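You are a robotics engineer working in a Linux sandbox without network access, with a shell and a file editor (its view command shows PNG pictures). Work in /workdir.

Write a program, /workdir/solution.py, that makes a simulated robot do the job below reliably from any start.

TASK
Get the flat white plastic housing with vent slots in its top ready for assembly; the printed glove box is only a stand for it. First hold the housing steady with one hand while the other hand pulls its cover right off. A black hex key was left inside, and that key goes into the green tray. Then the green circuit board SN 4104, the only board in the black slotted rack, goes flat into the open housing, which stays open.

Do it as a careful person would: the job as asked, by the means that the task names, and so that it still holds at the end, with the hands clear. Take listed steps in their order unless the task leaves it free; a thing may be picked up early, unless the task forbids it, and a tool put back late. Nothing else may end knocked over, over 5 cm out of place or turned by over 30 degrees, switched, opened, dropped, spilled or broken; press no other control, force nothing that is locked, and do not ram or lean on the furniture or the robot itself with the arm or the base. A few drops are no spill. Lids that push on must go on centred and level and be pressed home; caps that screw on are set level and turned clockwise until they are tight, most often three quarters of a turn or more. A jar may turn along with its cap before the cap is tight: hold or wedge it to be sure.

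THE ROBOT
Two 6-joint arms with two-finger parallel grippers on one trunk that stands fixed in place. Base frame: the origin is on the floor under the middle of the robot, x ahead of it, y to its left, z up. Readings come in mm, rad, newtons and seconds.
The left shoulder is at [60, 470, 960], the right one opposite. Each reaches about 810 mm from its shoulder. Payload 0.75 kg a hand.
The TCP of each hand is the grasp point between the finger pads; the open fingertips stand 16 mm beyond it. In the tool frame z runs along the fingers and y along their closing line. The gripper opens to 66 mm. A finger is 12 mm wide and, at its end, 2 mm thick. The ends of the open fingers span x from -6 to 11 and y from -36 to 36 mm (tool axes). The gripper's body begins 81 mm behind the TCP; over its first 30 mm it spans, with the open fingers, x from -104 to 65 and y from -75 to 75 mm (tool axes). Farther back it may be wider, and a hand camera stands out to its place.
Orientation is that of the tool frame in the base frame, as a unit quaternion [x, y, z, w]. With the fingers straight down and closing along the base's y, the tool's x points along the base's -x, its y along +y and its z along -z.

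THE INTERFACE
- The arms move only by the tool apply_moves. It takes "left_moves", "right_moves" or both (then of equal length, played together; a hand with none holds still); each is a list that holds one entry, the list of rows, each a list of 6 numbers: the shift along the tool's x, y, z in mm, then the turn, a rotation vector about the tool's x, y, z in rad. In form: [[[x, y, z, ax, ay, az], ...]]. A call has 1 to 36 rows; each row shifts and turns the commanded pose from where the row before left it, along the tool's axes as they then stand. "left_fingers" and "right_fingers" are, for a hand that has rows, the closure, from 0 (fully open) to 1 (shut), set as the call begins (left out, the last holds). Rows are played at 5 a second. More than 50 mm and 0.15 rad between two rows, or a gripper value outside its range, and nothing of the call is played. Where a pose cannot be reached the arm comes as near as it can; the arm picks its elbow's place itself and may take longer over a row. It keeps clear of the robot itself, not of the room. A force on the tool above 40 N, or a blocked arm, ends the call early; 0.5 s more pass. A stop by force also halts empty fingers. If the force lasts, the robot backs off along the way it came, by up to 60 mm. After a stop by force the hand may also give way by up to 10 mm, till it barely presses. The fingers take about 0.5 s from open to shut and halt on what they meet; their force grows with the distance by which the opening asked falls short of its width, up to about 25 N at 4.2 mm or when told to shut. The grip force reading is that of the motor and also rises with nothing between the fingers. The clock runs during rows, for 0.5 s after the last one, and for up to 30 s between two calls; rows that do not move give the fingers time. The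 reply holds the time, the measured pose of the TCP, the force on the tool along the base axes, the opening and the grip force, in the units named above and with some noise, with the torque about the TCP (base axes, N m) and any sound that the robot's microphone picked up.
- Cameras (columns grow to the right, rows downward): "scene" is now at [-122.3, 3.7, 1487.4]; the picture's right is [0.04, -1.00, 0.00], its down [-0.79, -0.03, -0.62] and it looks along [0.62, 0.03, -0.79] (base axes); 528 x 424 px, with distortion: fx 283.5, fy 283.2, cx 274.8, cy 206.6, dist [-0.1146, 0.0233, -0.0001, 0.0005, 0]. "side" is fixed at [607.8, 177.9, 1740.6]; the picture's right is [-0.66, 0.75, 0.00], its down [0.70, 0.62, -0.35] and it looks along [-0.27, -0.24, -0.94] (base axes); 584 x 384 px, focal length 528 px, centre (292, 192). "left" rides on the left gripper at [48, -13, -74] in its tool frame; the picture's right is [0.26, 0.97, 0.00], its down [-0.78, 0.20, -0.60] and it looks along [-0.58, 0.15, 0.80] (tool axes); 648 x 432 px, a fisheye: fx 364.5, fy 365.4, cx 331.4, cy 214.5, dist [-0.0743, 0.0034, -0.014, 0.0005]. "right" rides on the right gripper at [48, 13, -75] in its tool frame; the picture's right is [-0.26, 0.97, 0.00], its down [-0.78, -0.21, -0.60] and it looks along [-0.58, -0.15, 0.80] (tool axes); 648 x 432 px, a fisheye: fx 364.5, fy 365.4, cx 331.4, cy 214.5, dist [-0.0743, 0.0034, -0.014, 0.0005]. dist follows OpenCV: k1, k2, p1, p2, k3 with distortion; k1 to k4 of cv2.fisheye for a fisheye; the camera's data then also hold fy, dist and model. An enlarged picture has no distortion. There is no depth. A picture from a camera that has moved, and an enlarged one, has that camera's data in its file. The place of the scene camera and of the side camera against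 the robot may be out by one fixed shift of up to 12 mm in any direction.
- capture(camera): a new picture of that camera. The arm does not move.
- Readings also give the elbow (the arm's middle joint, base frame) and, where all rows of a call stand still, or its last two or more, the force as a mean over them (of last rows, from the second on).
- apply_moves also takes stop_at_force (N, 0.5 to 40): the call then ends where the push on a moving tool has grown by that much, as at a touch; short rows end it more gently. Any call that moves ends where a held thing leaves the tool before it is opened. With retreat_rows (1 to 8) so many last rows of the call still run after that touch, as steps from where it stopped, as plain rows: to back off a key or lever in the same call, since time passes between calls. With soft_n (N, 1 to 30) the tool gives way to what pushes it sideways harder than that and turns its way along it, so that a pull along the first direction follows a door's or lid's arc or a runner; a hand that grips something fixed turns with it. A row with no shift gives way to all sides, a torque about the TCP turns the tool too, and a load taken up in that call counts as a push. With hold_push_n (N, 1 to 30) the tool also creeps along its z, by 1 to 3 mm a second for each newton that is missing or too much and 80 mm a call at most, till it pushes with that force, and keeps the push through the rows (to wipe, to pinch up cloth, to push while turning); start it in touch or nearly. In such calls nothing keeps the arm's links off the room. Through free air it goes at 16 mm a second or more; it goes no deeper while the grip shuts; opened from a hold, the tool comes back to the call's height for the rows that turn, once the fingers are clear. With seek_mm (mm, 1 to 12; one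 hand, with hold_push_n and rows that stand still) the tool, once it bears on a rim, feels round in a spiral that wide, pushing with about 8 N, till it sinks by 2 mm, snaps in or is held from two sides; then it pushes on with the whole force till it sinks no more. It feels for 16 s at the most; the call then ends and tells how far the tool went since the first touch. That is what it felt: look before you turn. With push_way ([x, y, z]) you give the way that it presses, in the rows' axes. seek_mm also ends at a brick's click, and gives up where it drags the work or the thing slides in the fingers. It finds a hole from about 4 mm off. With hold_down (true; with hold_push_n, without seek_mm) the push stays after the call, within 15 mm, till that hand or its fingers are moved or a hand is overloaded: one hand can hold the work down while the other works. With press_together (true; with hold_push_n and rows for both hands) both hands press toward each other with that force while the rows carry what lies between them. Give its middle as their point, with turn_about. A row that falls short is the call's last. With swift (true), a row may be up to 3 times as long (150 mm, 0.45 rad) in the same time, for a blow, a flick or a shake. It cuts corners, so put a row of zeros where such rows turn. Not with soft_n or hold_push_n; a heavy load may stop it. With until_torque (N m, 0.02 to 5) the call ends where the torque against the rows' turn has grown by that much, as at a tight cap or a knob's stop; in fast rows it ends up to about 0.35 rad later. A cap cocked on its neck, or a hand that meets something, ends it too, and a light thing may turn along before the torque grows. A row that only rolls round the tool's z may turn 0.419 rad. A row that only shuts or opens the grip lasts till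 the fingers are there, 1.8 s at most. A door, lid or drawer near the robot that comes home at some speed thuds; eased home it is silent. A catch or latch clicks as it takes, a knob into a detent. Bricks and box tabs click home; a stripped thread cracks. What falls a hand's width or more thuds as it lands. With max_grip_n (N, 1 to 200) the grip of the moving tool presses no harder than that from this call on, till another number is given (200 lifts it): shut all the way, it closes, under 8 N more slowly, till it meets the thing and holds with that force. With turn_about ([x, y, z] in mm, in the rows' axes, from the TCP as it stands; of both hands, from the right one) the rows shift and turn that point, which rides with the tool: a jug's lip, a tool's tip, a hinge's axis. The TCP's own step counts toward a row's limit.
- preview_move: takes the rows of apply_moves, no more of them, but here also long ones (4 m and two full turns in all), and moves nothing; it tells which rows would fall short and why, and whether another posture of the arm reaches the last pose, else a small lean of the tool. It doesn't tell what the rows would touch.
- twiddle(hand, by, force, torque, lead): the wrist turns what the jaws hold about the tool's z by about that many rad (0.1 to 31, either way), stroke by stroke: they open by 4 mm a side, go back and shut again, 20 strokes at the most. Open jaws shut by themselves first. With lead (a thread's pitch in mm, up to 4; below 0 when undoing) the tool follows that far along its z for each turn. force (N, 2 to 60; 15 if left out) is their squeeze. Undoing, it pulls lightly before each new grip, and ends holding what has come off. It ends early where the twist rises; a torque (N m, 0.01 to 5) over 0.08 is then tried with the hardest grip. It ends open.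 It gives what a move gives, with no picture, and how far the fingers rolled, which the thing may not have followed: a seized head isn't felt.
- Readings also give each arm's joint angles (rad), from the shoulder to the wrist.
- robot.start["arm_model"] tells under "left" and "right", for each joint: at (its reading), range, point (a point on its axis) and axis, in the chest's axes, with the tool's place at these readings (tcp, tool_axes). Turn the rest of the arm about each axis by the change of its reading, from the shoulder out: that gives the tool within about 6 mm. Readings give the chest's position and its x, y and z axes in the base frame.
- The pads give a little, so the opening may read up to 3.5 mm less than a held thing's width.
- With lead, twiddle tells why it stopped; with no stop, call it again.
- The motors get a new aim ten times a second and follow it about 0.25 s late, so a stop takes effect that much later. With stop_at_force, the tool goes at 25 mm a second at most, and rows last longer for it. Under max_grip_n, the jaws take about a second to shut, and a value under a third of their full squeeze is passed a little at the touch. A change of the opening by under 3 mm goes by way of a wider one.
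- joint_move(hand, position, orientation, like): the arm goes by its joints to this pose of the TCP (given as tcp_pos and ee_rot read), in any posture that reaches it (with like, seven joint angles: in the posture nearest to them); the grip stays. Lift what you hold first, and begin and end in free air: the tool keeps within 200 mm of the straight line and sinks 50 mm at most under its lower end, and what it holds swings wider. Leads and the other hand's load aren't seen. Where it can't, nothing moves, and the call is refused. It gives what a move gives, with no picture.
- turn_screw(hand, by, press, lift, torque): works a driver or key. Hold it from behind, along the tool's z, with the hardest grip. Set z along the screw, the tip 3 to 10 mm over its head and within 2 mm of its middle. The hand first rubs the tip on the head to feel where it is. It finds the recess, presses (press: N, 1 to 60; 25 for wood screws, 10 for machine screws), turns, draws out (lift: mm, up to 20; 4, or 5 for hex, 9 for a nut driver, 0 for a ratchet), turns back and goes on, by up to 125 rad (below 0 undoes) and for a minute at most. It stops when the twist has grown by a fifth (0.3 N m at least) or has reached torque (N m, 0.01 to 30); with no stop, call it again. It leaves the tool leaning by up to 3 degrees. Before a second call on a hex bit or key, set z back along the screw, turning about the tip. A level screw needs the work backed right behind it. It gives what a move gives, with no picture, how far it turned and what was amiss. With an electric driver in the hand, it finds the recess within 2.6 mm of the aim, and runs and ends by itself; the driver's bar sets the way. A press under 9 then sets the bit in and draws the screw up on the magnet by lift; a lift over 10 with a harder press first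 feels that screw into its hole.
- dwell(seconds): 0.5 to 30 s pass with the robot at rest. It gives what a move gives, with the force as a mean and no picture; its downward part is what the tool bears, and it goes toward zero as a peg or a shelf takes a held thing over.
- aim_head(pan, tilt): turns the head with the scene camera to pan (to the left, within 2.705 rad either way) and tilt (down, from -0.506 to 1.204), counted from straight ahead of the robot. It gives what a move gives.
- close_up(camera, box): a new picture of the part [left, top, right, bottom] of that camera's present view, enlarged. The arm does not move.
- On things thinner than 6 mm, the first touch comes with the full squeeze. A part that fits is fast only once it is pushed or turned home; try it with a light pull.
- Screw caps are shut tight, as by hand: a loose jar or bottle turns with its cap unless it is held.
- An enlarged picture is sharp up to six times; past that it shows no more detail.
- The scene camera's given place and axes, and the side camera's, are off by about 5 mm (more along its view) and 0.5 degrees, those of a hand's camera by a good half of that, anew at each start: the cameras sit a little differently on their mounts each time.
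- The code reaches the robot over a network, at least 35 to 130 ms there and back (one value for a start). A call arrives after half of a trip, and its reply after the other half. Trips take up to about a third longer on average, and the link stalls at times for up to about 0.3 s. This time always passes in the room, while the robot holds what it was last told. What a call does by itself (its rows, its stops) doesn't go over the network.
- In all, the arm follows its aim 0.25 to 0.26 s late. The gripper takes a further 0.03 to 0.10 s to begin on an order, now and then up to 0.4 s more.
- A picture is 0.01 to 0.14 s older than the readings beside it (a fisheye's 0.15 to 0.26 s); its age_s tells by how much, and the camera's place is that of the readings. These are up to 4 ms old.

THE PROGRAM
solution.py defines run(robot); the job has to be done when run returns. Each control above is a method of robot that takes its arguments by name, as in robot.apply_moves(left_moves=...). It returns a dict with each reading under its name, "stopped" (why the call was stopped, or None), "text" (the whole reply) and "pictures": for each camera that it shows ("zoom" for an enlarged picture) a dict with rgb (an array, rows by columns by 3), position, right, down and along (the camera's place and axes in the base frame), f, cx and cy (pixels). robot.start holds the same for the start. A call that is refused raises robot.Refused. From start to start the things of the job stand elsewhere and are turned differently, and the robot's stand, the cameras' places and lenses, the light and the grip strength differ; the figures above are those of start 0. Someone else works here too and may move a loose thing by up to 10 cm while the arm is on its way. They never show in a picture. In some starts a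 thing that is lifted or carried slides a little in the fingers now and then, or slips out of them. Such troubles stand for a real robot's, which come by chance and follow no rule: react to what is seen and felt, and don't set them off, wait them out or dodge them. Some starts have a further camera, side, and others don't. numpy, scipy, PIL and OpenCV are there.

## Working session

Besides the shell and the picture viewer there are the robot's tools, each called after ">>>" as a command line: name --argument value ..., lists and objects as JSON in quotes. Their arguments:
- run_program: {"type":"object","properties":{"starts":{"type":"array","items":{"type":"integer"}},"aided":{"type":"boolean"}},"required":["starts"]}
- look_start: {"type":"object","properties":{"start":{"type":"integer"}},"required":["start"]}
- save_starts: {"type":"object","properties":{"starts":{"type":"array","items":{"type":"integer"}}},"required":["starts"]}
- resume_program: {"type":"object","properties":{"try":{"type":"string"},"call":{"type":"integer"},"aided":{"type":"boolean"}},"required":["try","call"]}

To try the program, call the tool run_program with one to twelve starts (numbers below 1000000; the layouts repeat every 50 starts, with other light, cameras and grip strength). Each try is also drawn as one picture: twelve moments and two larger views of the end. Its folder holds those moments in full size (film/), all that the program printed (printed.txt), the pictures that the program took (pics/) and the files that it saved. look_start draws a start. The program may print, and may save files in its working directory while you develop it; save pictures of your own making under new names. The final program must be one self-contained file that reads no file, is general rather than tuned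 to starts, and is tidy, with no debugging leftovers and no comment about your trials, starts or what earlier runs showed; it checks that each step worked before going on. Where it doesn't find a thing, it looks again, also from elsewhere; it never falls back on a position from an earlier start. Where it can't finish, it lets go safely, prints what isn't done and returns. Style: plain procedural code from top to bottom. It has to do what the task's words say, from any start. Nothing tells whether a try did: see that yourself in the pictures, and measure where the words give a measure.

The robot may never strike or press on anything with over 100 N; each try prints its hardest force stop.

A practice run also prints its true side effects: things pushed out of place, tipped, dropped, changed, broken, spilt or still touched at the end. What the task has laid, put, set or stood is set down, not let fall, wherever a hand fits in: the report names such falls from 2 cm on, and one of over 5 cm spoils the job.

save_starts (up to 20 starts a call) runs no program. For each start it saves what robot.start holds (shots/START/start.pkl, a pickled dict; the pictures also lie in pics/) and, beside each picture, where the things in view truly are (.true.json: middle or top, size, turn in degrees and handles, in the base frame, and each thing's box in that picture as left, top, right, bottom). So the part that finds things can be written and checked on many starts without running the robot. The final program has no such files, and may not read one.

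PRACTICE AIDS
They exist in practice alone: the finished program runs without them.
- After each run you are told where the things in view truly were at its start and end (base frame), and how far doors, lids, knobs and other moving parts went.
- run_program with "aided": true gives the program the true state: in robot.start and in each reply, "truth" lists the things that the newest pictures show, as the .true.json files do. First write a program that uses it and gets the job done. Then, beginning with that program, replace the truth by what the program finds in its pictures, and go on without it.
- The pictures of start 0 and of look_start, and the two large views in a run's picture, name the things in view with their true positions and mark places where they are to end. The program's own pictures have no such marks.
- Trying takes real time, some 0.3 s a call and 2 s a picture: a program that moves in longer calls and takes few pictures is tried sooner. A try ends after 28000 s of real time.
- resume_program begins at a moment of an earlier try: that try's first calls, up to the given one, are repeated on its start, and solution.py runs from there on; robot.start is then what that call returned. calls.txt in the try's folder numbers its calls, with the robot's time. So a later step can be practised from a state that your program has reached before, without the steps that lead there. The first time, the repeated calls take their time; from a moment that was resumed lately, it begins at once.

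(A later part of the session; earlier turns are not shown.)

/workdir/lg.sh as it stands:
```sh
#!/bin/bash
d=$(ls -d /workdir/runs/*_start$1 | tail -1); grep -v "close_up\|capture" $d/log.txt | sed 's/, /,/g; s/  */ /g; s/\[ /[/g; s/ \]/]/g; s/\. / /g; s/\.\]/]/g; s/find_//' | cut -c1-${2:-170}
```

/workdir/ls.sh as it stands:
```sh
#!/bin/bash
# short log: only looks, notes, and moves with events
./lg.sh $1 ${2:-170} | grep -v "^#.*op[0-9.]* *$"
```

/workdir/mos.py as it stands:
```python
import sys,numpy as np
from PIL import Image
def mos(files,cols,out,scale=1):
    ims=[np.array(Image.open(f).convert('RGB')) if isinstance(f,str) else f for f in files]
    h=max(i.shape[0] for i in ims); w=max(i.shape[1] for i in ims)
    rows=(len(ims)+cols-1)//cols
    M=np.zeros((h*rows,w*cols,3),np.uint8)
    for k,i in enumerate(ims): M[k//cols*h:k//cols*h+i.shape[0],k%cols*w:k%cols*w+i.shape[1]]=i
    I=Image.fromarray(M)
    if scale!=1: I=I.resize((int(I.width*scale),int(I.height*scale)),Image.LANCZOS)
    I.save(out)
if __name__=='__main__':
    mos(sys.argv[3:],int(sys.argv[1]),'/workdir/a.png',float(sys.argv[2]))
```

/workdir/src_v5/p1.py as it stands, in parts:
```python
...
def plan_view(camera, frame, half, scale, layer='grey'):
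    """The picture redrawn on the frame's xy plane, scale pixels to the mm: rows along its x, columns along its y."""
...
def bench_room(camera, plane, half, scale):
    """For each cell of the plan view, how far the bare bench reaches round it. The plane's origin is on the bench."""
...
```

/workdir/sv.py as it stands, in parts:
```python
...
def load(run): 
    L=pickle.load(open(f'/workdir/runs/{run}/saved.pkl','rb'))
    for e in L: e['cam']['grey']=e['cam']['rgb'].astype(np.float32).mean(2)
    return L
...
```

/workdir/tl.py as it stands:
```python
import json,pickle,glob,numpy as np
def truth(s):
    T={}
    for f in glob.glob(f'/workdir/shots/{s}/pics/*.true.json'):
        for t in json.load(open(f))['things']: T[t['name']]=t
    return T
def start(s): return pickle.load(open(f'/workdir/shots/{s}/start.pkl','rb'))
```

```bash
cd /workdir; ./lg.sh 51 | sed -n '/== pull_cover/,/== move_key/p'; echo; ./lg.sh 79 | sed -n '/== pull_cover/,/== move_key/p'
```

```text
== pull_cover
#72 98s l n27 [510 216 984] lag[0.6 -1.3 -0.3] d475 F17 op65.8 
#73 100s l n1 [511 215 974] lag[-0.2 -0.9 -0.8] d472 F6 op65.8 
 11 cover [490.1 139 913.8] h-1.5 t1.3 
#75 101s l n1 [510 216 984] lag[0.5 -0.5 -1.5] d475 F9 op65.8 
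#76 106s l n19 [491 241 1005] lag[0.2 -0.4 0.5] d439 F5 op29.8 
#77 107s l n2 [491 241 962] lag[0.2 -0.6 0.2] d434 F6 op29.8 
#78 109s l n5 [491 222 912] lag[0.2 0.4 0.2] d434 F16 op29.8 
#79 111s l n6 [491 191 911] lag[0.9 -0.3 0.5] d437 F16 op29.8 
#80 112s l n0 [492 190 912] lag[-0.5 0.6 -0.1] d437 F9 op6.1 C[489,140,900]/-91/2 
#81 114s l n6 [492 215 923] lag[-1 0.8 -2.9] d435 F17 op5.2 C[490,166,906]/-91/7 
#82 117s l n7 [491 250 954] lag[-0.1 0.1 2.6] d432 F18 op5.3 C[489,201,935]/-91/10 
#83 119s l n7 [491 340 966] lag[0.8 0.8 0.8] d442 F17 op5.3 C[489,291,947]/-92/10 
== lay_cover
#84 120s l n3 [490 341 1002] lag[0.5 -1.6 2.9] d446 F10 op5.3 C[489,292,983]/-92/10 
#85 124s l n13 [310 295 1001] lag[0.7 0.2 -0.8] d262 F15 op5.3 H[488,105,883]/-89/2 C[309,246,980]/-90/13 
#86 125s l n4 [310 295 956] lag[0.1 -0.5 -0.7] d251 F6 op5.3 C[308,247,935]/-90/13 
#87 128s l n8 [312 295 907] lag[-1.2 -0.2 -1.1] d252 F11 op5.3 C[309,255,870]/-90/33 
#88 130s l n6 [310 294 880] lag[0 0.3 0.5] d248 F7 op5.3 C[307,254,843]/-90/33 
#89 132s l n0 [310 295 879] lag[0.6 0 1.7] d247 F4 op13.5 heard: thud,thud 
#90 133s l n0 [311 295 879] lag[-0.7 -0.6 1.4] d247 F7 op29.3 
#91 134s l n0 [311 295 879] lag[-0.2 -0.6 1.6] d247 F5 op65.6 
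#92 137s lP n13 [311 289 861] lag[-0.1 -0.4 -0.4] d252 F11 op65.6 
#93 141s lP n14 [311 293 832] lag[-0.5 -0 -0.6] d263 F12 op65.6 
#94 143s lP n7 [312 323 827] lag[-1.9 0.5 -0.7] d263 F9 op65.6 
#95 145s l n2 [311 322 875] lag[0.9 0.7 -0.1] d278 F12 op65.6 
#96 147s rP n8 [450 10 897] lag[1.4 -0.5 -0.4] d524 F26 op3.0 H[469,82,884]/-89/3 
#97 149s r n0 [449 10 898] lag[2 -1.3 -1.4] d524 F18 op14.2 H[469,82,880]/-89/0 
#98 151s r n6 [448 10 948] lag[0.9 0.6 -0] d533 F9 op14.2 
#100 163s l n53 [229 559 1119] lag[1.2 1 1.1] d417 F10 op65.6 
#101 169s r n24 [230 -561 1116] lag[-0 1.3 3.9] d416 F12 op14.2 
 12 cover None K[469,82,872]/-89/0
== move_key

== pull_cover
#72 98s l n25 [423 236 979] lag[0.1 -1.1 0.6] d381 F7 op65.9 
#73 98s l n1 [423 236 975] lag[0.3 -0.9 1] d380 F8 op65.9 
 11 cover [401 156.4 908.7] h-1.1 t1.1 
#75 100s l n1 [422 236 978] lag[0.6 -0.2 0.5] d380 F9 op65.9 
#76 104s l n19 [402 258 1001] lag[0 -0 0.6] d342 F6 op29.9 C[392,160,898]/-91/1 
#77 106s l n2 [401 258 957] lag[0.8 -0.2 -0.4] d335 F7 op29.9 
#78 108s l n5 [402 240 907] lag[0.4 -0.1 -0.8] d334 F10 op29.9 
#79 110s l n6 [401 207 907] lag[0.7 0.4 0] d338 F13 op29.9 
#80 111s l n0 [402 206 907] lag[-0.5 1.4 -0] d339 F13 op6.5 H[391,131,881]/-90/1 
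#81 113s l n6 [402 231 916] lag[0 1.4 -0.9] d336 F16 op5.4 C[393,184,904]/-91/5 
#82 116s l n7 [402 267 952] lag[0.1 0.8 0.1] d335 F11 op5.3 C[393,220,936]/-91/10 
#83 118s l n7 [401 357 960] lag[0.6 1.1 1.8] d351 F13 op5.3 C[393,309,944]/-91/10 
== lay_cover
#84 119s l n3 [402 357 998] lag[-0.2 -0.4 2.4] d356 F11 op5.3 C[394,310,983]/-91/10 
Trouble: the left arm cannot reach [394 678 951].
#85 120s lP n1 [402 357 996] lag[-0.1 0.1 -0.5] d356 F7 op5.3 C[394,310,980]/-90/10 
#86 121s lP n1 [402 357 993] lag[0.3 -0.1 -0.5] d354 F6 op5.3 C[394,310,977]/-90/10 
#87 122s lP n1 [402 358 990] lag[-0.2 -0.5 -0.1] d355 F6 op5.3 C[395,310,974]/-90/10 
#88 123s lP n1 [403 358 988] lag[-0.6 -0.6 -0.8] d354 F6 op5.3 C[395,310,971]/-90/10 
#89 124s lP n1 [403 358 985] lag[-0.7 -1 -1.4] d354 F6 op5.3 C[395,310,969]/-90/10 
#90 125s lP n1 [403 358 982] lag[-0.5 -0.6 -0.3] d353 F5 op5.3 C[395,310,965]/-90/10 
#91 126s lP n1 [403 358 979] lag[-0.8 -1.1 -0.3] d353 F4 op5.3 C[396,310,962]/-90/10 
#92 128s lP n1 [404 358 975] lag[-1.3 -1.3 -0] d353 F5 op5.3 C[396,311,959]/-90/10 
#93 128s lP n1 [404 358 973] lag[-1.3 -0.9 -0] d352 F7 op5.3 C[396,310,956]/-90/10 
#94 130s lP n1 [404 358 970] lag[-1.1 -0.9 -0.5] d352 F6 op5.3 C[396,310,954]/-90/10 
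#95 130s lP n1 [404 358 967] lag[-1.2 -1.1 -0.5] d352 F5 op5.3 C[396,310,951]/-90/10 
#96 132s lP n1 [404 358 965] lag[-1.3 -1.1 -0.8] d352 F6 op5.3 C[397,310,948]/-90/10 
#97 133s lP n1 [404 358 962] lag[-1 -0.9 -0.9] d351 F6 op5.3 C[396,310,945]/-90/10 
#98 134s lP n1 [405 358 959] lag[-1.2 -1 -1.1] d351 F5 op5.3 C[396,310,942]/-90/10 
#99 135s lP n1 [405 358 956] lag[-1.3 -1.2 -1.2] d351 F6 op5.3 C[397,310,940]/-90/10 
#100 136s lP n1 [405 358 953] lag[-1.2 -1.2 -1.4] d351 F6 op5.3 C[397,311,937]/-90/10 
#101 137s lP n1 [405 358 950] lag[-1 -1.1 -1.1] d350 F5 op5.3 C[397,311,934]/-90/10 
#102 138s lP n1 [405 358 947] lag[-1.2 -1.4 -0.9] d350 F6 op5.3 C[397,311,930]/-90/10 
#103 139s lP n1 [405 359 943] lag[-1.6 -1.7 -0.1] d350 F5 op5.3 C[397,311,927]/-90/10 
#104 140s lP n1 [405 358 941] lag[-1.7 -1.5 -0.3] d350 F5 op5.3 C[397,311,924]/-90/10 
#105 141s lP n1 [405 358 937] lag[-1.5 -1.4 -0.2] d350 F5 op5.3 C[397,311,921]/-90/10 
#106 142s lP n1 [405 358 935] lag[-1.1 -1.4 -0.4] d349 F6 op5.3 C[397,311,918]/-90/10 
#107 143s lP n1 [405 358 932] lag[-1 -1.2 -0.5] d350 F5 op5.3 C[397,311,915]/-90/10 
#108 144s lP n1 [405 358 929] lag[-0.8 -1.1 -0.4] d349 F7 op5.3 C[397,310,912]/-90/10 
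#109 145s lP n1 [405 358 926] lag[-1 -0.8 -0.2] d348 F6 op5.3 C[397,310,909]/-90/10 
#110 146s lP n1 [405 358 922] lag[-0.9 -0.9 0.1] d348 F6 op5.3 C[397,310,906]/-90/10 
#111 147s lP n1 [405 358 919] lag[-0.7 -0.9 0.1] d348 F6 op5.3 C[397,310,903]/-90/10 
#112 148s lP n1 [405 357 916] lag[-0.4 -0.6 0.2] d348 F6 op5.3 C[397,310,900]/-90/10 
#113 149s lP n1 [405 357 913] lag[-0.5 -0.6 0] d348 F6 op5.3 C[396,310,897]/-90/10 
#114 150s lP n1 [405 358 910] lag[-0.6 -0.8 -0.1] d348 F7 op5.3 C[396,310,894]/-90/10 
#115 151s lP n1 [404 357 907] lag[-0 -0.5 0.3] d348 F5 op5.3 C[395,310,891]/-90/10 
#116 152s lP n1 [404 357 905] lag[-0.4 -0.6 -0.5] d348 F6 op5.3 C[395,310,888]/-90/10 
#117 153s lP n1 [404 357 901] lag[-0.1 -0.6 0.6] d348 F6 op5.3 C[395,309,884]/-90/10 
#118 154s lP n1 [404 357 898] lag[-0.4 -0.5 0.2] d347 F6 op5.3 C[395,309,882]/-90/10 
#119 155s lP n1 [403 357 896] lag[-0.6 -0.5 -0.6] d348 F7 op5.3 C[395,309,880]/-90/9 
#120 156s lP n1 [403 357 892] lag[-0.6 -0.4 0.2] d347 F8 op5.4 C[395,309,878]/-89/8 
#121 157s lP n1 [404 357 891] lag[-1.2 -0.5 -1.7] d349 F14 op5.2 
#122 158s lP n1 [405 357 888] lag[-2 -0.8 -2.3] d350 F14 op5.3 C[395,309,876]/-90/6 
#123 159s lP n1 [405 357 887] lag[-2.1 -0.6 -4] d350 F14 op5.7 
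#124 162s l n0 [405 357 887] lag[-2.2 -0.6 -4.3] d350 F4 op17.8 C[396,310,873]/-90/3 
#125 164s l n6 [405 357 938] lag[-0.4 -0.4 -0.4] d348 F13 op17.7 C[407,313,823]/-90/12 
#126 165s l n3 [404 357 1002] lag[0.7 0.6 0.3] d355 F10 op17.7 
#128 175s l n42 [229 559 1119] lag[1.1 1.4 0.7] d415 F9 op17.7 
#129 176s rP n1 [376 59 893] lag[-0.1 -0.3 -3.3] d544 F8 op3.5 
#130 177s rP n1 [376 59 893] lag[-0.4 -0.5 -6.2] d544 F15 op3.5 
#131 180s r n0 [377 59 893] lag[-0.6 -0.8 -7.1] d544 F4 op15.6 
#132 182s r n6 [377 60 943] lag[-0.8 -0.9 0.9] d552 F8 op15.6 
#133 183s r n1 [378 60 967] lag[-0.4 -0.4 0] d558 F9 op15.6 
#134 189s r n27 [231 -563 1118] lag[-0.7 3.3 2.3] d421 F13 op15.6 
== open_housing
== hold_housing
#135 195s r n27 [374 59 964] lag[-1.2 0 0.1] d558 F25 op12.3 
#136 197s r n2 [373 60 930] lag[-0.4 -1.1 -1.5] d550 F7 op12.3 
 12 right_wall [398.9 128.3 908] h-0.7 t0.0 1.0 K[418,147,872]/-101/0
#138 198s r n2 [373 60 914] lag[-0.1 -0.4 0.6] d547 F6 op12.3 
#139 200s r n5 [373 59 894] lag[0.3 0.3 -1.4] d542 F7 op12.3 
#140 202s r n0 [373 59 894] lag[0.2 0.3 -0.9] d543 F18 op3.9 K[418,147,874]/-100/1 
#141 203s l n4 [228 587 1123] lag[0.3 1.7 2.4] d425 F14 op17.7 
#142 205s l n5 [228 597 1191] lag[-0.1 0.7 1.5] d488 F17 op17.7 
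#143 207s l n7 [228 559 1121] lag[1.8 1.2 -0.6] d416 F14 op17.7 
 13 tray [383 407.1 820.5] h31.8 t0.0 (175,151,19669) 
 = choose_cover_spot (array([394 ,648.1,808]),-90)
== pull_cover
#150 216s l n25 [424 236 982] lag[-0.5 -0.9 -2.6] d383 F7 op65.8 
#151 218s l n1 [424 236 979] lag[-0.6 -0.9 -1] d382 F7 op65.8 
 15 cover None 
#153 219s l n1 [424 236 979] lag[-0 -0.9 -0.2] d381 F6 op65.8 
 16 cover None 
#155 222s l n1 [423 235 978] lag[0.1 -0.6 0.4] d381 F12 op65.8 
 17 cover None 
#157 224s l n1 [424 235 979] lag[-0.4 -0.2 -0.2] d381 F10 op65.8 
 18 cover None 
#159 228s rP n9 [357 29 894] lag[-0.7 -0.5 -0.1] d511 F24 op3.5 H[376,101,883]/-90/2 G[390,132,833]/-90/0 K[403,117,876]/-101/2 
#160 230s r n0 [357 29 896] lag[-0.7 -0.4 -2.5] d510 F22 op13.4 H[376,102,880]/-90/0 K[403,117,872]/-101/0 
#161 232s r n6 [357 30 949] lag[0.4 -0.9 -2.7] d520 F9 op13.4 
#162 238s l n25 [228 561 1120] lag[2 -0.5 -0.3] d416 F9 op65.8 
#163 239s r n1 [357 30 967] lag[-0.4 0.9 -1.2] d523 F9 op13.4 
#164 246s r n27 [230 -562 1118] lag[-0.1 2.3 1.6] d421 F14 op13.4 
 19 cover None 
== move_key
```

```bash
cd /workdir; ./lg.sh 94 | sed -n '/== move_key/,$p' | head -75
```

```text
== move_key
 13 rim [357.4 57.4 909.9] h0.4 t0.0 1.8 
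 14 rim [357.4 57.7 909.9] h0.3 t0.0 1.8 
 15 rim [357.6 57.2 909.9] h0.5 t0.0 1.9 
 16 tray [342.3 264.9 822.4] h89.6 t0.0 (153,165,24912) 
#116 195s l n40 [370 84 993] lag[-0.8 -3.1 -4] d511 F17 op66.1 
 17 rim_close_by [362.3 58.5 909.8] h1.4 t0.1 15.3 
 = calibrate left [4.6 1.3 -0.1] [-0.1 0.1 0.9] -> [-0.2 -1 0.5 0.2 -1.5 -3.4] [-19.1 8.2 5.6]
 18 fit_key [342.4 46.3 882.4] h-141.1 t180.0 0.9166666666666666 
 19 key [342.4 46.3 882.4] h-141.1 t180.0 
 = key_grip (array([0 ,-0.3,-0.9]),20)
== pick_key
#118 198s l n4 [345 45 948] lag[-2.9 1.1 -1.1] d503 F7 op66.1 
#119 199s l n1 [343 45 928] lag[-0.1 1.5 -1.2] d495 F7 op66.1 
 20 fit_key [342.3 46.3 882.4] h-174.3 t180.0 0.9047619047619048 
#121 201s l n1 [343 44 917] lag[-1.1 1.8 -1.2] d492 F7 op19.7 
#122 202s l n3 [343 45 895] lag[-1.1 1.1 0.7] d486 F8 op19.7 
#123 204s lP n3 [344 44 883] lag[-1.7 2.2 -0] d483 F10 op19.7 
#124 205s lP n1 [344 44 883] lag[-2 2 -1.5] d482 F13 op19.7 
#125 206s lP n1 [344 44 882] lag[-2.2 2.2 -3.2] d482 F16 op19.7 
#126 207s l n1 [345 44 883] lag[-0 0.3 -0.2] d482 F9 op19.7 
#127 209s l n0 [345 43 883] lag[-0.5 0.8 -0.3] d482 F7 op4.9 H[369,46,880]/-90/0 G[372,46,833]/-90/0 K[374,46,872]/-90/0 
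#128 210s l n3 [346 42 901] lag[-0.6 1.3 -5.9] d485 F9 op4.9 K[375,45,890]/-90/1 
#129 212s l n5 [346 42 949] lag[-0.4 0.2 -3.7] d499 F9 op4.9 K[376,45,939]/-90/1 
== place_key
#130 214s l n10 [351 194 951] lag[0 -0 0] d413 F13 op0.0 K[-107,526,2]/7/0 heard: thud,thud,thud,thud STOP stopped in row 8 (left hand): the held thing left the tool; the
#131 216s l n4 [356 285 949] lag[-1.6 3.2 -2.1] d380 F8 op0.0 
#132 217s l n1 [360 285 929] lag[-6.2 3.5 0] d376 F8 op0.0 
 21 tray [339.3 262.9 834.9] h90.0 t0.0 (145,157,18364) 
#134 219s l n0 [359 285 928] lag[-5.2 3.1 1.3] d375 F6 op65.7 
#135 220s l n1 [356 285 930] lag[-5.2 1.8 -1] d373 F15 op65.7 
 22 tray [339.3 265.4 834.9] h90.0 t0.0 (150,157,22415) 
 23 key None 
#137 221s l n1 [359 282 947] lag[-2.8 2.6 -0.2] d382 F9 op65.7 
#138 228s l n32 [228 558 1115] lag[1.8 2.2 5.1] d422 F8 op65.7 
== move_key
 24 rim [294.1 25.2 909.9] h0.2 t0.0 1.9 
 25 rim [354.1 56.3 909.9] h0.5 t0.0 1.8 
 26 rim [354.4 56.4 909.9] h0.5 t0.0 1.9 
 27 tray [342.1 265.2 822.4] h89.5 t0.0 (153,165,24902) 
#152 256s l n40 [370 78 991] lag[-3.4 1.6 -2.1] d513 F19 op65.7 
 28 rim_close_by [354.3 55.9 910.1] h0.8 t0.1 15.2 
 = calibrate left [-0.1 -0.4 0.2] [-0.1 0.1 0.3] -> [-0.1 -1 0.5 0.2 -1.6 -3.5] [-18.9 8.6 5.6]
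 29 key None 
#154 260s l n7 [361 182 971] lag[-1 2.2 -4.6] d438 F17 op65.7 
 30 key None 
 31 key None 
#156 263s l n6 [360 287 961] lag[-2.6 3.2 -2.3] d392 F15 op65.7 
 32 key None 
 33 key None 
#158 268s l n17 [334 126 1002] lag[-1.8 1.1 2.9] d415 F12 op65.7 
 34 rim_close_by [354.2 56.9 909.6] h0.5 t0.4 16.6 
 = calibrate left [-0.2 0.5 -0.3] [0.1 -0.3 -0] -> [-0 -0.9 0.5 0.3 -1.5 -3.4] [-17.7 8.8 6.2]
 35 key None 
#160 272s l n6 [341 198 963] lag[-2.1 3.1 -1.8] d355 F14 op65.7 
 36 key None 
 37 key None 
#162 275s l n8 [335 310 952] lag[-2.4 3.1 1.1] d301 F14 op65.7 
 38 key None 
 39 fit_key [439.8 228.5 892.2] h-89.7 t0.0 0.8103448275862069 
 40 key [439.8 228.5 892.2] h-89.7 t0.0 
 = key_grip (array([0 ,-0.3,-0.9]),20)
== pick_key
#164 279s l n12 [441 226 948] lag[-1.5 2.3 -1.4] d472 F17 op65.7 
#165 280s l n1 [442 226 937] lag[-2.4 2.1 -1] d469 F4 op65.7 
 41 fit_key None 0.23170731707317074 
#167 282s l n1 [442 226 927] lag[-2 2.1 -2] d465 F8 op20.0 
#168 283s l n3 [443 226 906] lag[-3.2 2.4 -0.7] d459 F7 op20.0 
#169 284s l n1 [441 227 905] lag[-1.5 1.9 0] d458 F18 op20.0 
#170 286s lP n4 [443 226 893] lag[-2.9 2.1 -0.2] d455 F7 op20.0 
#171 287s lP n1 [443 226 890] lag[-3.1 2.5 0.5] d454 F7 op20.0 
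#172 288s lP n1 [443 226 888] lag[-2.9 2.6 0.6] d454 F6 op20.0 
#173 289s lP n1 [443 226 886] lag[-3.2 2.3 0.8] d453 F8 op20.0 
#174 290s lP n1 [442 227 884] lag[-2.3 1.9 0.8] d452 F7 op20.0 
#175 291s lP n1 [442 226 882] lag[-2.5 2 1.2] d451 F7 op20.0 
```

```bash
cd /workdir; grep -l "left the tool" runs/*/log.txt; for f in $(grep -l "left the tool" runs/*/log.txt); do echo $f; grep -B3 -A1 "left the tool" $f | grep -v "close_up\|capture" | sed 's/, /,/g; s/  */ /g; s/\[ /[/g' | cut -c1-200; done; grep -l "== place_key" runs/*/log.txt | wc -l;  grep -l "== lower_board" runs/*/log.txt | wc -l; grep -l "== lay_cover" runs/*/log.txt | wc -l; ls runs/032_start94 runs/032_start94/film
```

```text
runs/025_start42/log.txt
runs/026_start3/log.txt
runs/027_start42/log.txt
runs/030_start12/log.txt
runs/032_start94/log.txt
runs/025_start42/log.txt
#122 200s lP n1 [416.7 -77.3 883.6] lag[-1.7 -0.4 -4.1] d539 F10 op19.7/0 housing:[425,-65,880]/-91/0 key:[425,-66,872]/-90/0 
#123 202s l n0 [417.3 -78. 883.8] lag[-2.4 0.4 -4.3] d539 F10 op4.9/33 housing:[430,-66,880]/-90/0 key:[427,-67,872]/-90/0 
#124 204s l n3 [418.4 -78.1 893.9] lag[-1.1 0.1 1.9] d542 F10 op4.9/33 housing:[430,-66,880]/-90/0 key:[429,-67,882]/-90/0 
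#125 206s l n6 [419.1 -78.6 944.1] lag[0. -0. 0.] d553 F4 op0.0/26 housing:[430,-66,880]/-90/0 key:[427,-66,872]/-95/0 stopped in row 7 (left hand): the held thing left the tool; the commanded pose is
#126 207s l n1 [418.8 -78.4 953.5] lag[-0.4 0.3 -9.7] d553 F28 op0.0/26 housing:[430,-66,880]/-90/0 key:[427,-66,872]/-95/0 
runs/026_start3/log.txt
 38 find_rim [444.3 -7.9 910.8] h-0.4 t0.0 (0.85625,0.9059561128526645,(0.0),(0.
#200 342s r n2 [465.2 -267.8 945.2] lag[-0.4 -0.6 -1.6] d442 F10 op0.0/26 housing:[442,2,880]/-90/0 board:[471,-264,842]/-90/27 
#201 343s r n18 [466. -265.5 946.2] lag[-0. 0. 0.] d443 F3 op0.0/26 housing:[442,2,880]/-90/0 board:[471,-259,839]/-90/24 stopped in row 2 (right hand): the held thing left the tool; the commanded pos
#202 347s r n18 [452. -5.7 946.5] lag[-0.5 2.1 -3.7] d543 F24 op0.0/26 housing:[442,2,880]/-90/0 board:[471,-259,839]/-90/24 
runs/027_start42/log.txt
#170 288s rP n1 [468.3 -358.5 876.9] lag[0.2 0.5 -1.3] d378 F7 op41.0/0 housing:[424,-73,880]/-90/0 board:[459,-364,868]/-90/0 
#171 290s r n0 [468.8 -357.4 876.4] lag[-0.3 -0.6 -0.7] d377 F10 op25.4/32 housing:[424,-73,880]/-90/0 board:[459,-364,868]/-90/0 
#172 292s r n4 [469.3 -356.9 889.6] lag[-0.5 -0.5 -1.2] d381 F10 op0.2/19 housing:[424,-73,880]/-90/0 board:[460,-364,868]/-90/0 
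#173 293s r n5 [470.9 -355.9 897.5] lag[0. 0. -0.] d383 F7 op0.2/19 housing:[424,-73,880]/-90/0 board:[460,-364,868]/-90/0 stopped in row 2 (right hand): the held thing left the tool; the commanded po
#174 294s r n4 [467.5 -357.6 935.4] lag[1.8 0.7 0.1] d397 F10 op0.2/20 housing:[424,-73,880]/-90/0 board:[460,-364,868]/-90/0 
runs/030_start12/log.txt
#129 212s l n5 [486 62 945] lag[0.2 -0.6 -0.9] d539 F9 op4.9 K[499,68,932]/-88/0 
== place_key
#130 213s l n1 [486 62 950] lag[0.1 0.4 -0.4] d540 F9 op4.9 K[499,68,937]/-88/0 
#131 216s l n14 [511 252 951] lag[-0 0 0] d485 F11 op0.2 H[505,72,880]/-88/0 K[491,198,868]/-86/180 STOP stopped in row 10 (left hand): the held thing left the tool; the commanded pose is no 
#132 218s l n6 [536 397 953] lag[-1 1.9 -4.1] d494 F19 op0.2 
runs/032_start94/log.txt
#128 210s l n3 [346 42 901] lag[-0.6 1.3 -5.9] d485 F9 op4.9 K[375,45,890]/-90/1 
#129 212s l n5 [346 42 949] lag[-0.4 0.2 -3.7] d499 F9 op4.9 K[376,45,939]/-90/1 
== place_key
#130 214s l n10 [351 194 951] lag[0 -0 0] d413 F13 op0.0 K[-107,526,2]/7/0 heard: thud,thud,thud,thud STOP stopped in row 8 (left hand): the held thing left the tool; the commanded pose is now 
#131 216s l n4 [356 285 949] lag[-1.6 3.2 -2.1] d380 F8 op0.0 
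16
11
16
runs/032_start94:
calls.txt
film
film.png
jl.pkl
log.txt
pics
printed.txt
saved.pkl
solution.py

runs/032_start94/film:
00_0s.png
01_33s.png
02_72s.png
03_149s.png
04_195s.png
05_260s.png
06_319s.png
07_383s.png
08_399s.png
09_464s.png
10_530s.png
11_589s.png
```

```bash
cd /workdir; ./ls.sh 98 | sed -n '/== move_board/,$p' | head -50; cat sv.py
```

```text
== move_board
 23 rim [345.9 91.1 907.3] h1.5 t0.0 5.8 
 24 board None (0.3,0.16,1) 
 25 board [514 -195.5 808.1] h-8.2 t0.6 (0.78,0.93,1) 
 = plan_board (array([0 , 0.6,-0.8]),17.0,0,0)
 26 rim_close_by [347.2 91.7 907.1] h1.6 t0.6 14.1 
 = calibrate right [1.3 0.6 -0.2] [-0.1 -0.6 0.1] -> [0.2 -0.5 -0.2 0.7 0.5 0.4] [0.1 -4.9 2.7]
 27 board [515.4 -194.3 811.4] h-8.2 t0.7 (0.89,0.99,1) 
 = plan_board (array([0 , 0.6,-0.8]),17.0,0,0)
== pick_board
 28 board [514.9 -194 811.1] h-8.2 t0.6 (0.82,0.83,1) 
== move_board
 29 rim [345.3 91.5 907.3] h1.5 t0.0 6.0 
 30 board None (0.31,0.17,1) 
 31 board [514.8 -194.2 808.3] h-7.8 t0.6 (0.77,0.94,1) 
 = plan_board (array([0 , 0.6,-0.8]),17.0,0,0)
 32 rim_close_by [345.7 91.7 907.6] h1.5 t0.1 15.4 
 = calibrate right [0.5 0.2 0.3] [0 0.1 0] -> [0.2 -0.5 -0.2 0.7 0.4 0.4] [-0.8 -4.9 2.6]
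 33 board [515.5 -193.1 811.2] h-7.8 t0.7 (0.89,1.0,1) 
 = plan_board (array([0 , 0.6,-0.8]),17.0,0,0)
== pick_board
 34 board [515.2 -193 810.6] h-7.8 t0.7 (0.84,0.84,1) 
#192 338s rP n4 [529 -200 821] lag[-1.6 -1.7 -4.1] d468 F9 op30.9 B[517,-192,808]/-98/0 
== move_board
 35 rim [345.3 91.6 907.3] h1.4 t0.0 5.9 
 36 board None (0.31,0.28,1) 
 37 board [515.2 -193 808.5] h-7.5 t0.7 (0.77,0.91,1) 
 = plan_board (array([0 , 0.6,-0.8]),17.0,0,0)
 38 rim_close_by [345.3 91.2 906.9] h1.5 t0.1 14.1 
 = calibrate right [0 -0.4 -0.4] [-0.1 -0 0.1] -> [0.2 -0.5 -0.2 0.7 0.4 0.4] [-1 -4.8 2.5]
 39 board [516.2 -191.9 811.5] h-7.6 t0.8 (0.89,0.99,1) 
 = plan_board (array([0 , 0.6,-0.8]),17.0,0,0)
== pick_board
 40 board [515.6 -192 810.8] h-7.6 t0.8 (0.83,0.85,1) 
== move_board
 41 rim [345.3 91.6 907.3] h1.4 t0.0 5.9 
 42 board None (0.3,0.17,1) 
 43 board [516.3 -192.1 808] h-7.4 t0.6 (0.78,0.94,1) 
 = plan_board (array([0 , 0.6,-0.8]),17.0,0,0)
 44 rim_close_by [345.2 91.4 907.6] h1.5 t0.1 16.0 
 = calibrate right [-0.1 -0.2 0.3] [0.1 -0 0.1] -> [0.2 -0.5 -0.2 0.7 0.4 0.4] [-0.9 -4.4 2.5]
 45 board [517.3 -190.4 811.3] h-7.5 t0.8 (0.89,0.99,1) 
 = plan_board (array([0 , 0.6,-0.8]),17.0,0,0)
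== pick_board
 46 board [516.3 -190.3 810.6] h-7.5 t0.8 (0.85,0.88,1) 
#250 450s rP n5 [529 -196 822] lag[-1.2 -2.4 -5.9] d476 F9 op30.7 B[519,-190,808]/-97/0 
== move_board
 47 rim [345.2 91.5 907.3] h1.4 t0.0 5.9 
 48 board None (0.3,0.28,1) 
 49 board [518.4 -191.3 807.7] h-7.3 t0.8 (0.77,0.85,1) 
import sys,pickle
from core import *
from mos import mos
def load(run): 
    L=pickle.load(open(f'/workdir/runs/{run}/saved.pkl','rb'))
    for e in L: e['cam']['grey']=e['cam']['rgb'].astype(np.float32).mean(2)
    return L
def draw(c,T=None,E=None,col=(255,0,0),im=None):
    im=np.ascontiguousarray(c['rgb'].copy()) if im is None else im
    if T is not None:
        for u in project(c,at(T,E[:,:3])): 
            if abs(u).max()<5000: cv2.circle(im,(int(round(u[0])),int(round(u[1]))),1,col,-1)
    return im
if __name__=='__main__':
    L=load(sys.argv[1]); print([(i,e['tag']) for i,e in enumerate(L)])
    L=[L[int(i)] for i in sys.argv[4:]] or L
    mos([draw(e['cam'],e.get('seen',e.get('guess')),e.get('E',COVER_EDGES)) for e in L],int(sys.argv[2]),'a.png',float(sys.argv[3]))
```

```bash
cd /workdir; ./lg.sh 98 | sed -n '/== pick_board/,/== move_board/p' | head -14; python3 -c "
from sv import *
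L=load('032_start98'); print([(i,e['tag']) for i,e in enumerate(L)][24:30])
M=load('032_start51'); i=[i for i,e in enumerate(M) if e['tag']=='bench_room'][0]
e=M[i]; room=bench_room(e['cam'],*e['args']); print(e['args'])
v=plan_view(e['cam'],*e['args'],'rgb'); w=v.copy(); w[room>0,0]=255; w[room>98]=(0,0,255)
mos([L[27]['cam']['rgb'],L[28]['cam']['rgb'],e['cam']['rgb'],np.hstack([v,w])[::-1,::-1].copy()],2,'a.png',0.8)
"; cat mos.py
```

```text
== pick_board
#161 275s r n3 [527 -201 856] lag[0.6 -1.1 0.5] d471 F17 op66.0 
 28 board [514.9 -194 811.1] h-8.2 t0.6 (0.82,0.83,1) 
#163 277s r n1 [527 -202 847] lag[-0.5 -0.2 -1.3] d469 F7 op30.6 
#164 278s r n2 [525 -202 833] lag[1.8 -0.7 0.3] d466 F7 op30.6 
#165 280s r n1 [525 -201 832] lag[1.8 -0.9 1.1] d466 F6 op30.6 
#166 280s r n1 [525 -201 835] lag[1 -0.9 -1.3] d466 F13 op30.6 
#167 282s rP n5 [527 -200 821] lag[0.3 -1.9 -3.9] d465 F10 op30.6 
#168 284s r n0 [525 -201 816] lag[1.6 -1.3 1.2] d465 F5 op30.9 
#169 286s r n4 [525 -200 828] lag[0.1 -1.4 0] d466 F10 op30.9 
#170 289s r n11 [526 -198 932] lag[-0.7 -1.2 0.2] d486 F9 op30.9 
#171 290s r n1 [525 -198 946] lag[0.3 -0.1 -0.6] d490 F9 op30.9 
#172 297s r n32 [231 -561 1116] lag[-0.5 1.4 3.6] d417 F8 op30.9 
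== move_board
[(24, 'find_board'), (25, 'find_board'), (26, 'find_rim_close_by'), (27, 'find_board'), (28, 'find_board'), (29, 'find_rim')]
(array([[  1.        ,   0.        ,   0.        , 469.43274604],
       [  0.        ,   1.        ,   0.        , 391.71570668],
       [  0.        ,   0.        ,   1.        , 811.967478  ],
       [  0.        ,   0.        ,   0.        ,   1.        ]]), 380, 0.5)
import sys,numpy as np
from PIL import Image
def mos(files,cols,out,scale=1):
    ims=[np.array(Image.open(f).convert('RGB')) if isinstance(f,str) else f for f in files]
    h=max(i.shape[0] for i in ims); w=max(i.shape[1] for i in ims)
    rows=(len(ims)+cols-1)//cols
    M=np.zeros((h*rows,w*cols,3),np.uint8)
    for k,i in enumerate(ims): M[k//cols*h:k//cols*h+i.shape[0],k%cols*w:k%cols*w+i.shape[1]]=i
    I=Image.fromarray(M)
    if scale!=1: I=I.resize((int(I.width*scale),int(I.height*scale)),Image.LANCZOS)
    I.save(out)
if __name__=='__main__':
    mos(sys.argv[3:],int(sys.argv[1]),'/workdir/a.png',float(sys.argv[2]))
```

View /workdir/a.png

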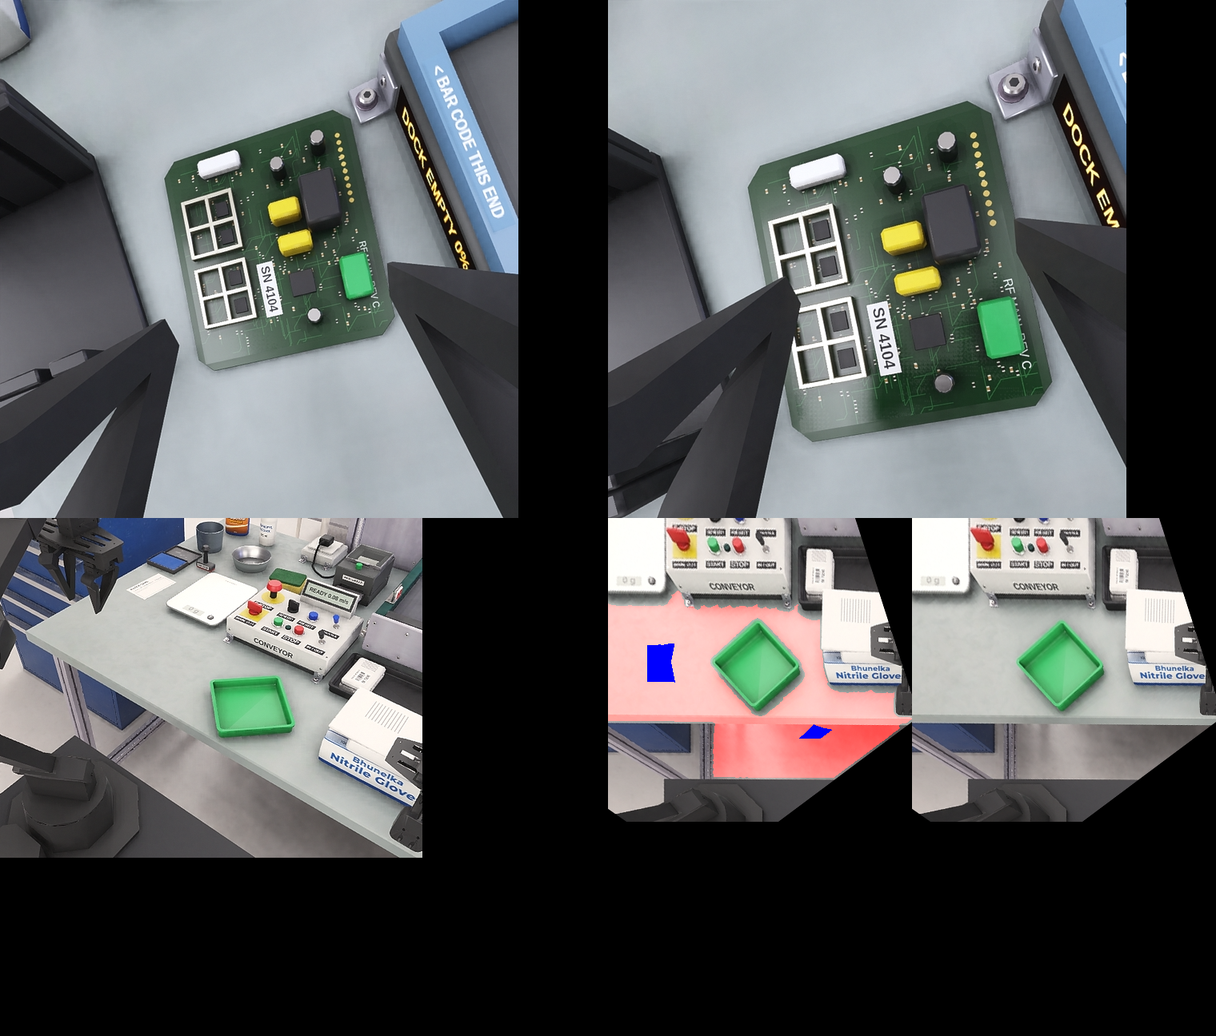

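```bash
cd /workdir; for d in runs/02[89]* runs/03*; do echo $d $(grep "= plan_board" $d/log.txt | tail -1 | sed 's/  */ /g; s/= plan_board//; s/array//') picks $(grep -c "== pick_board" $d/log.txt) lowers $(grep -c "== lower_board" $d/log.txt) keypicks $(grep -c "== pick_key" $d/log.txt) closekey $(grep -A4 "== pick_key" $d/log.txt | grep fit_key | awk '{printf "%.2f ", $NF}') $(grep "= key_grip" $d/log.txt | head -1| sed 's/  */ /g; s/= key_grip//; s/array//'); done; ./ls.sh 68 | grep -B3 -A3 STOP | cut -c1-150
```

```text
runs/028_start0 picks 0 lowers 0 keypicks 0 closekey
runs/028_start12 picks 0 lowers 0 keypicks 0 closekey
runs/028_start26 picks 0 lowers 0 keypicks 0 closekey
runs/028_start81 picks 0 lowers 0 keypicks 0 closekey
runs/029_start0 (([ 0. , 0.6, -0.8]), 17.0, 0, 0) picks 1 lowers 1 keypicks 1 closekey 0.89 (([-0.1, -0.5, -0.9]), 14)
runs/030_start12 picks 0 lowers 0 keypicks 2 closekey 0.90 0.90 (([ 0. , -0.5, -0.9]), 20)
runs/030_start26 (([-0. , -0.6, -0.8]), 17.0, 180, 4) picks 6 lowers 0 keypicks 1 closekey 0.89 (([ 0. , -0.5, -0.9]), 20)
runs/030_start81 (([ 0.6, 0. , -0.8]), 26.5, 0, 0) picks 1 lowers 1 keypicks 1 closekey 0.90 (([ 0. , -0.5, -0.9]), 20)
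runs/031_start12 (([ 0. , 0.6, -0.8]), 17.0, 0, 12) picks 1 lowers 1 keypicks 2 closekey 0.68 0.76 (([ 0.5, -0.3, -0.8]), 20)
runs/031_start14 (([ 0.3, 0. , -1. ]), 26.5, 180, 0) picks 1 lowers 1 keypicks 1 closekey 0.93 (([ 0. , -0.5, -0.9]), 20)
runs/031_start25 (([ 0.5, 0. , -0.9]), 26.5, 0, 0) picks 1 lowers 1 keypicks 1 closekey 0.90 (([ 0. , -0.3, -0.9]), 20)
runs/031_start26 (([ 0.6, 0. , -0.8]), 26.5, 0, 15) picks 1 lowers 1 keypicks 1 closekey 0.90 (([ 0. , -0.5, -0.9]), 20)
runs/032_start51 (([ 0. , 0.6, -0.8]), 17.0, 0, 6) picks 1 lowers 1 keypicks 1 closekey 0.90 (([ 0. , -0.3, -0.9]), 20)
runs/032_start68 (([-0.3, 0. , -1. ]), 26.5, 180, 9) picks 1 lowers 1 keypicks 1 closekey 0.90 (([-0.1, -0.2, -1. ]), 20)
runs/032_start72 (([ 0. , 0.6, -0.8]), 17.0, 0, 0) picks 1 lowers 1 keypicks 1 closekey 0.90 (([ 0. , -0.3, -0.9]), 20)
runs/032_start79 picks 0 lowers 0 keypicks 6 closekey 0.90 (([-0.1, -0.3, -0.9]), 20)
runs/032_start82 (([ 0.6, 0. , -0.8]), 26.5, 0, 0) picks 1 lowers 1 keypicks 1 closekey 0.90 (([-0. , -0.3, -0.9]), 20)
runs/032_start87 (([ 0. , 0.4, -0.9]), 17.0, 0, 0) picks 3 lowers 1 keypicks 1 closekey 0.90 (([ 0. , -0.3, -0.9]), 20)
runs/032_start94 picks 0 lowers 0 keypicks 4 closekey 0.90 0.23 0.15 0.19 (([ 0. , -0.3, -0.9]), 20)
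runs/032_start98 (([ 0. , 0.6, -0.8]), 17.0, 0, 0) picks 6 lowers 0 keypicks 1 closekey 0.90 (([-0. , -0.3, -0.9]), 20)
== lower_board
#174 276s r n2 [510 -122 947] lag[1.2 -0.5 0.7] d574 F12 op25.3 B[516,-121,944]/64/1 
#175 281s r n18 [347 80 940] lag[-0.6 -1 2.7] d595 F37 op25.3 B[353,83,938]/90/7 
#176 282s r n1 [346 80 945] lag[-0 0 0] d594 F5 op25.3 B[352,83,943]/91/8 STOP stopped in row 2 (right hand): the force on the tool passed its limit a
#177 283s r n1 [346 78 951] lag[0 -0 0] d593 F36 op25.3 B[352,81,949]/91/8 STOP stopped in row 2 (right hand): the force on the tool passed its limit 
#178 284s r n1 [347 80 943] lag[-0.3 -1 -0.5] d593 F33 op25.3 B[352,83,941]/91/8 
 30 board [356.8 83.6 941.8] h-179.2 t9.1 (0.42,0.53,1) 
#180 299s r n3 [346 80 935] lag[0 0 -0] d590 F6 op25.3 B[352,83,934]/91/8 STOP stopped in row 3 (right hand): the force on the tool passed its limit a
#181 300s r n2 [345 76 912] lag[2.1 3.3 14.6] d584 F27 op25.3 B[351,79,910]/91/7 
#182 302s r n2 [346 76 915] lag[1.4 3.5 11.3] d585 F15 op25.3 B[351,79,913]/91/7 
#183 303s r n2 [346 77 917] lag[1.1 2.8 8.8] d586 F8 op25.3 B[351,79,916]/91/7 
```

```bash
cd /workdir; ./lg.sh 68 | sed -n '/== lower_board/,$p' | sed -n 6,22p | cut -c1-120;  ./lg.sh 87 | sed -n '/== pick_board/,/== lower_board/p' | grep -A1 "rP" | cut -c1-120; ./lg.sh 12 | sed -n '/== pick_key/,/== place_key/p' | head -18 | cut -c1-120; cat an17.py
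```

```text
#178 284s r n1 [347 80 943] lag[-0.3 -1 -0.5] d593 F33 op25.3 B[352,83,941]/91/8 
 30 board [356.8 83.6 941.8] h-179.2 t9.1 (0.42,0.53,1) 
#180 299s r n3 [346 80 935] lag[0 0 -0] d590 F6 op25.3 B[352,83,934]/91/8 STOP stopped in row 3 (right hand): the force 
#181 300s r n2 [345 76 912] lag[2.1 3.3 14.6] d584 F27 op25.3 B[351,79,910]/91/7 
#182 302s r n2 [346 76 915] lag[1.4 3.5 11.3] d585 F15 op25.3 B[351,79,913]/91/7 
#183 303s r n2 [346 77 917] lag[1.1 2.8 8.8] d586 F8 op25.3 B[351,79,916]/91/7 
#184 304s r n2 [347 76 917] lag[0.4 3.3 8.8] d586 F12 op25.3 
#185 305s r n2 [346 77 919] lag[0.7 2.3 6.7] d586 F33 op25.3 
#186 306s r n1 [346 77 920] lag[0.7 2.6 6.5] d586 F10 op25.3 B[352,79,918]/90/7 
#187 307s rP n3 [345 77 909] lag[1.6 2.3 -0.8] d581 F23 op25.3 B[351,79,907]/91/7 
#188 309s rP n4 [346 77 895] lag[0.7 2.4 -1.5] d577 F15 op25.3 B[352,79,894]/91/8 
#189 310s rP n1 [346 77 895] lag[0.7 2.4 -3.6] d577 F9 op25.3 
#190 312s r n0 [346 77 896] lag[1 2 -4.1] d577 F6 op34.5 B[353,81,878]/91/0 
#191 314s r n7 [346 75 959] lag[0.4 2.1 -12.9] d588 F28 op34.5 
#192 320s r n25 [229 -567 1117] lag[1.4 6.7 3.5] d417 F14 op34.5 
 31 rim [355.9 82.8 906.7] h0.7 t0.0 6.5 
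 32 board [357.8 81.9 877.5] h-179.1 t0.5 (0.85,0.85,1) 
#156 265s rP n5 [343 -217 886] lag[-2.9 -3.4 -7.4] d335 F16 op30.6 B[330,-218,868]/-90/0 
#157 266s r n0 [343 -217 886] lag[-2.9 -3.6 -7.4] d335 F14 op30.6 
--
#180 318s rP n5 [343 -216 886] lag[-3.1 -2.9 -6.8] d337 F17 op30.6 B[332,-216,868]/-90/0 
#181 320s r n0 [344 -216 886] lag[-3.1 -3 -6.7] d337 F16 op30.6 
--
#207 370s rP n5 [343 -217 878] lag[-0.9 0.3 0.6] d338 F7 op30.9 
#208 372s rP n1 [343 -216 877] lag[-0.9 -0.1 -0.2] d337 F8 op31.3 
#209 373s r n0 [342 -217 876] lag[-0.4 -0 1] d337 F5 op16.1 B[332,-215,866]/-91/4 
== pick_key
#120 219s l n66 [489 23 958] lag[-0.2 0.2 -4.3] d526 F7 op66.1 
#121 220s l n2 [488 23 932] lag[0.7 0.6 -2.3] d520 F9 op66.1 
 18 fit_key [463.4 57 882.4] h91.2 t180.0 0.675 
#123 221s l n1 [488 23 919] lag[0.9 0.5 -0.7] d517 F7 op19.8 
#124 223s l n3 [489 24 899] lag[0.4 0.2 -0.6] d512 F7 op19.8 
#125 224s lP n4 [489 24 886] lag[-0.3 0.3 -0.1] d510 F7 op19.8 
#126 225s lP n1 [490 24 885] lag[-0.5 0.5 -1.7] d510 F8 op19.8 
#127 226s lP n1 [490 23 886] lag[-0.7 0.8 -3.9] d509 F10 op19.8 
#128 228s l n1 [490 23 885] lag[0 0 0.2] d509 F7 op19.7 
#129 230s l n0 [492 23 888] lag[-1.8 0.2 -2.6] d510 F7 op0.0 H[505,66,880]/-89/0 K[481,61,872]/-93/0 
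#130 231s l n3 [491 21 906] lag[0.2 2 -6.1] d514 F10 op0.0 
#131 233s l n5 [491 22 954] lag[0.7 -0.4 -2.9] d526 F9 op0.0 
#132 240s l n29 [229 561 1119] lag[0.8 -0.6 1] d411 F14 op0.0 
== move_key
 19 rim [508.7 72.5 909.9] h0.9 t0.0 6.0 
 20 tray [525.8 359.4 822.4] h72.7 t0.0 (164,173,27398) 
#140 256s l n40 [472 96 997] lag[0.7 -0.8 2.4] d559 F22 op65.5 
from core import *
from tl import truth
import core,time,sys
STATE.update(top=900.)
for h in SIDE: ARMS[h]=dict(errors=np.zeros(9),mount=pose(origin=[44.5,13*SIDE[h],-90]))
print([(s,round(np.degrees(np.arctan2(h[1,2],h[0,2]))),round(np.degrees(np.arcsin(-h[2,2]))),int(h[2,0]>0)) for h,s,d in board_holds() if abs(h[2,2])<.85])
TURN=float(sys.argv[1])
for s in range(50):
    T=truth(s); H=pose(origin=[*T['board housing']['centre'][:2],900]); R=pose(origin=T['board rack']['centre']); b=T['circuit board']
    B=pose(turn(Z,b['yaw']+90),[*b['centre'][:2],b['foot_top_z'][0]+1.6])
    core.in_rack=lambda p,board,c: intrusion(p,[(R,-78,78,57,76,36),(R,-78,78,-76,-57,36)])>0 and B[2,3]<850
    right, left = (norm((H[:3, 3] - shoulder(hand))[:2]) for hand in ('right', 'left'))
    shift = (np.clip(right - 630, 0, 36) * unit([-0.45, -0.9, 0]) if right > left else np.clip(left - 640, 0, 36) * unit([-0.45, 0.9, 0]))
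    o=[]
    for extra in (0,8):
      H2=shifted(H,shift+extra*unit([1,1,0]))@pose(turn(Z,-np.clip((right-660)/3,0,TURN)))
      try:
        hold,span,flip,slope=plan_board(B,None,H2); L=laid_board(H2,flip,slope)@hold
        z=hold[:3,2]; o.append(f"{'A' if span>30 else 'C' if span>20 else 'B'} p{np.degrees(np.arcsin(-z[2])):.0f}{'' if hold[2,0]>0 else 'u'} f{flip} s{slope} {strain('right',B@hold):.0f}/{strain('right',L):.0f} j{np.abs(solve('right',L)-solve('right',B@hold)).max():.1f}")
      except RuntimeError as e: o.append('NONE')
    if B[2,3]<850 or right>640 or 'NONE' in o: print(s,H[:2,3].round(),int(right),int(B[2,3]),b['yaw'],*o,sep=' | ')
```

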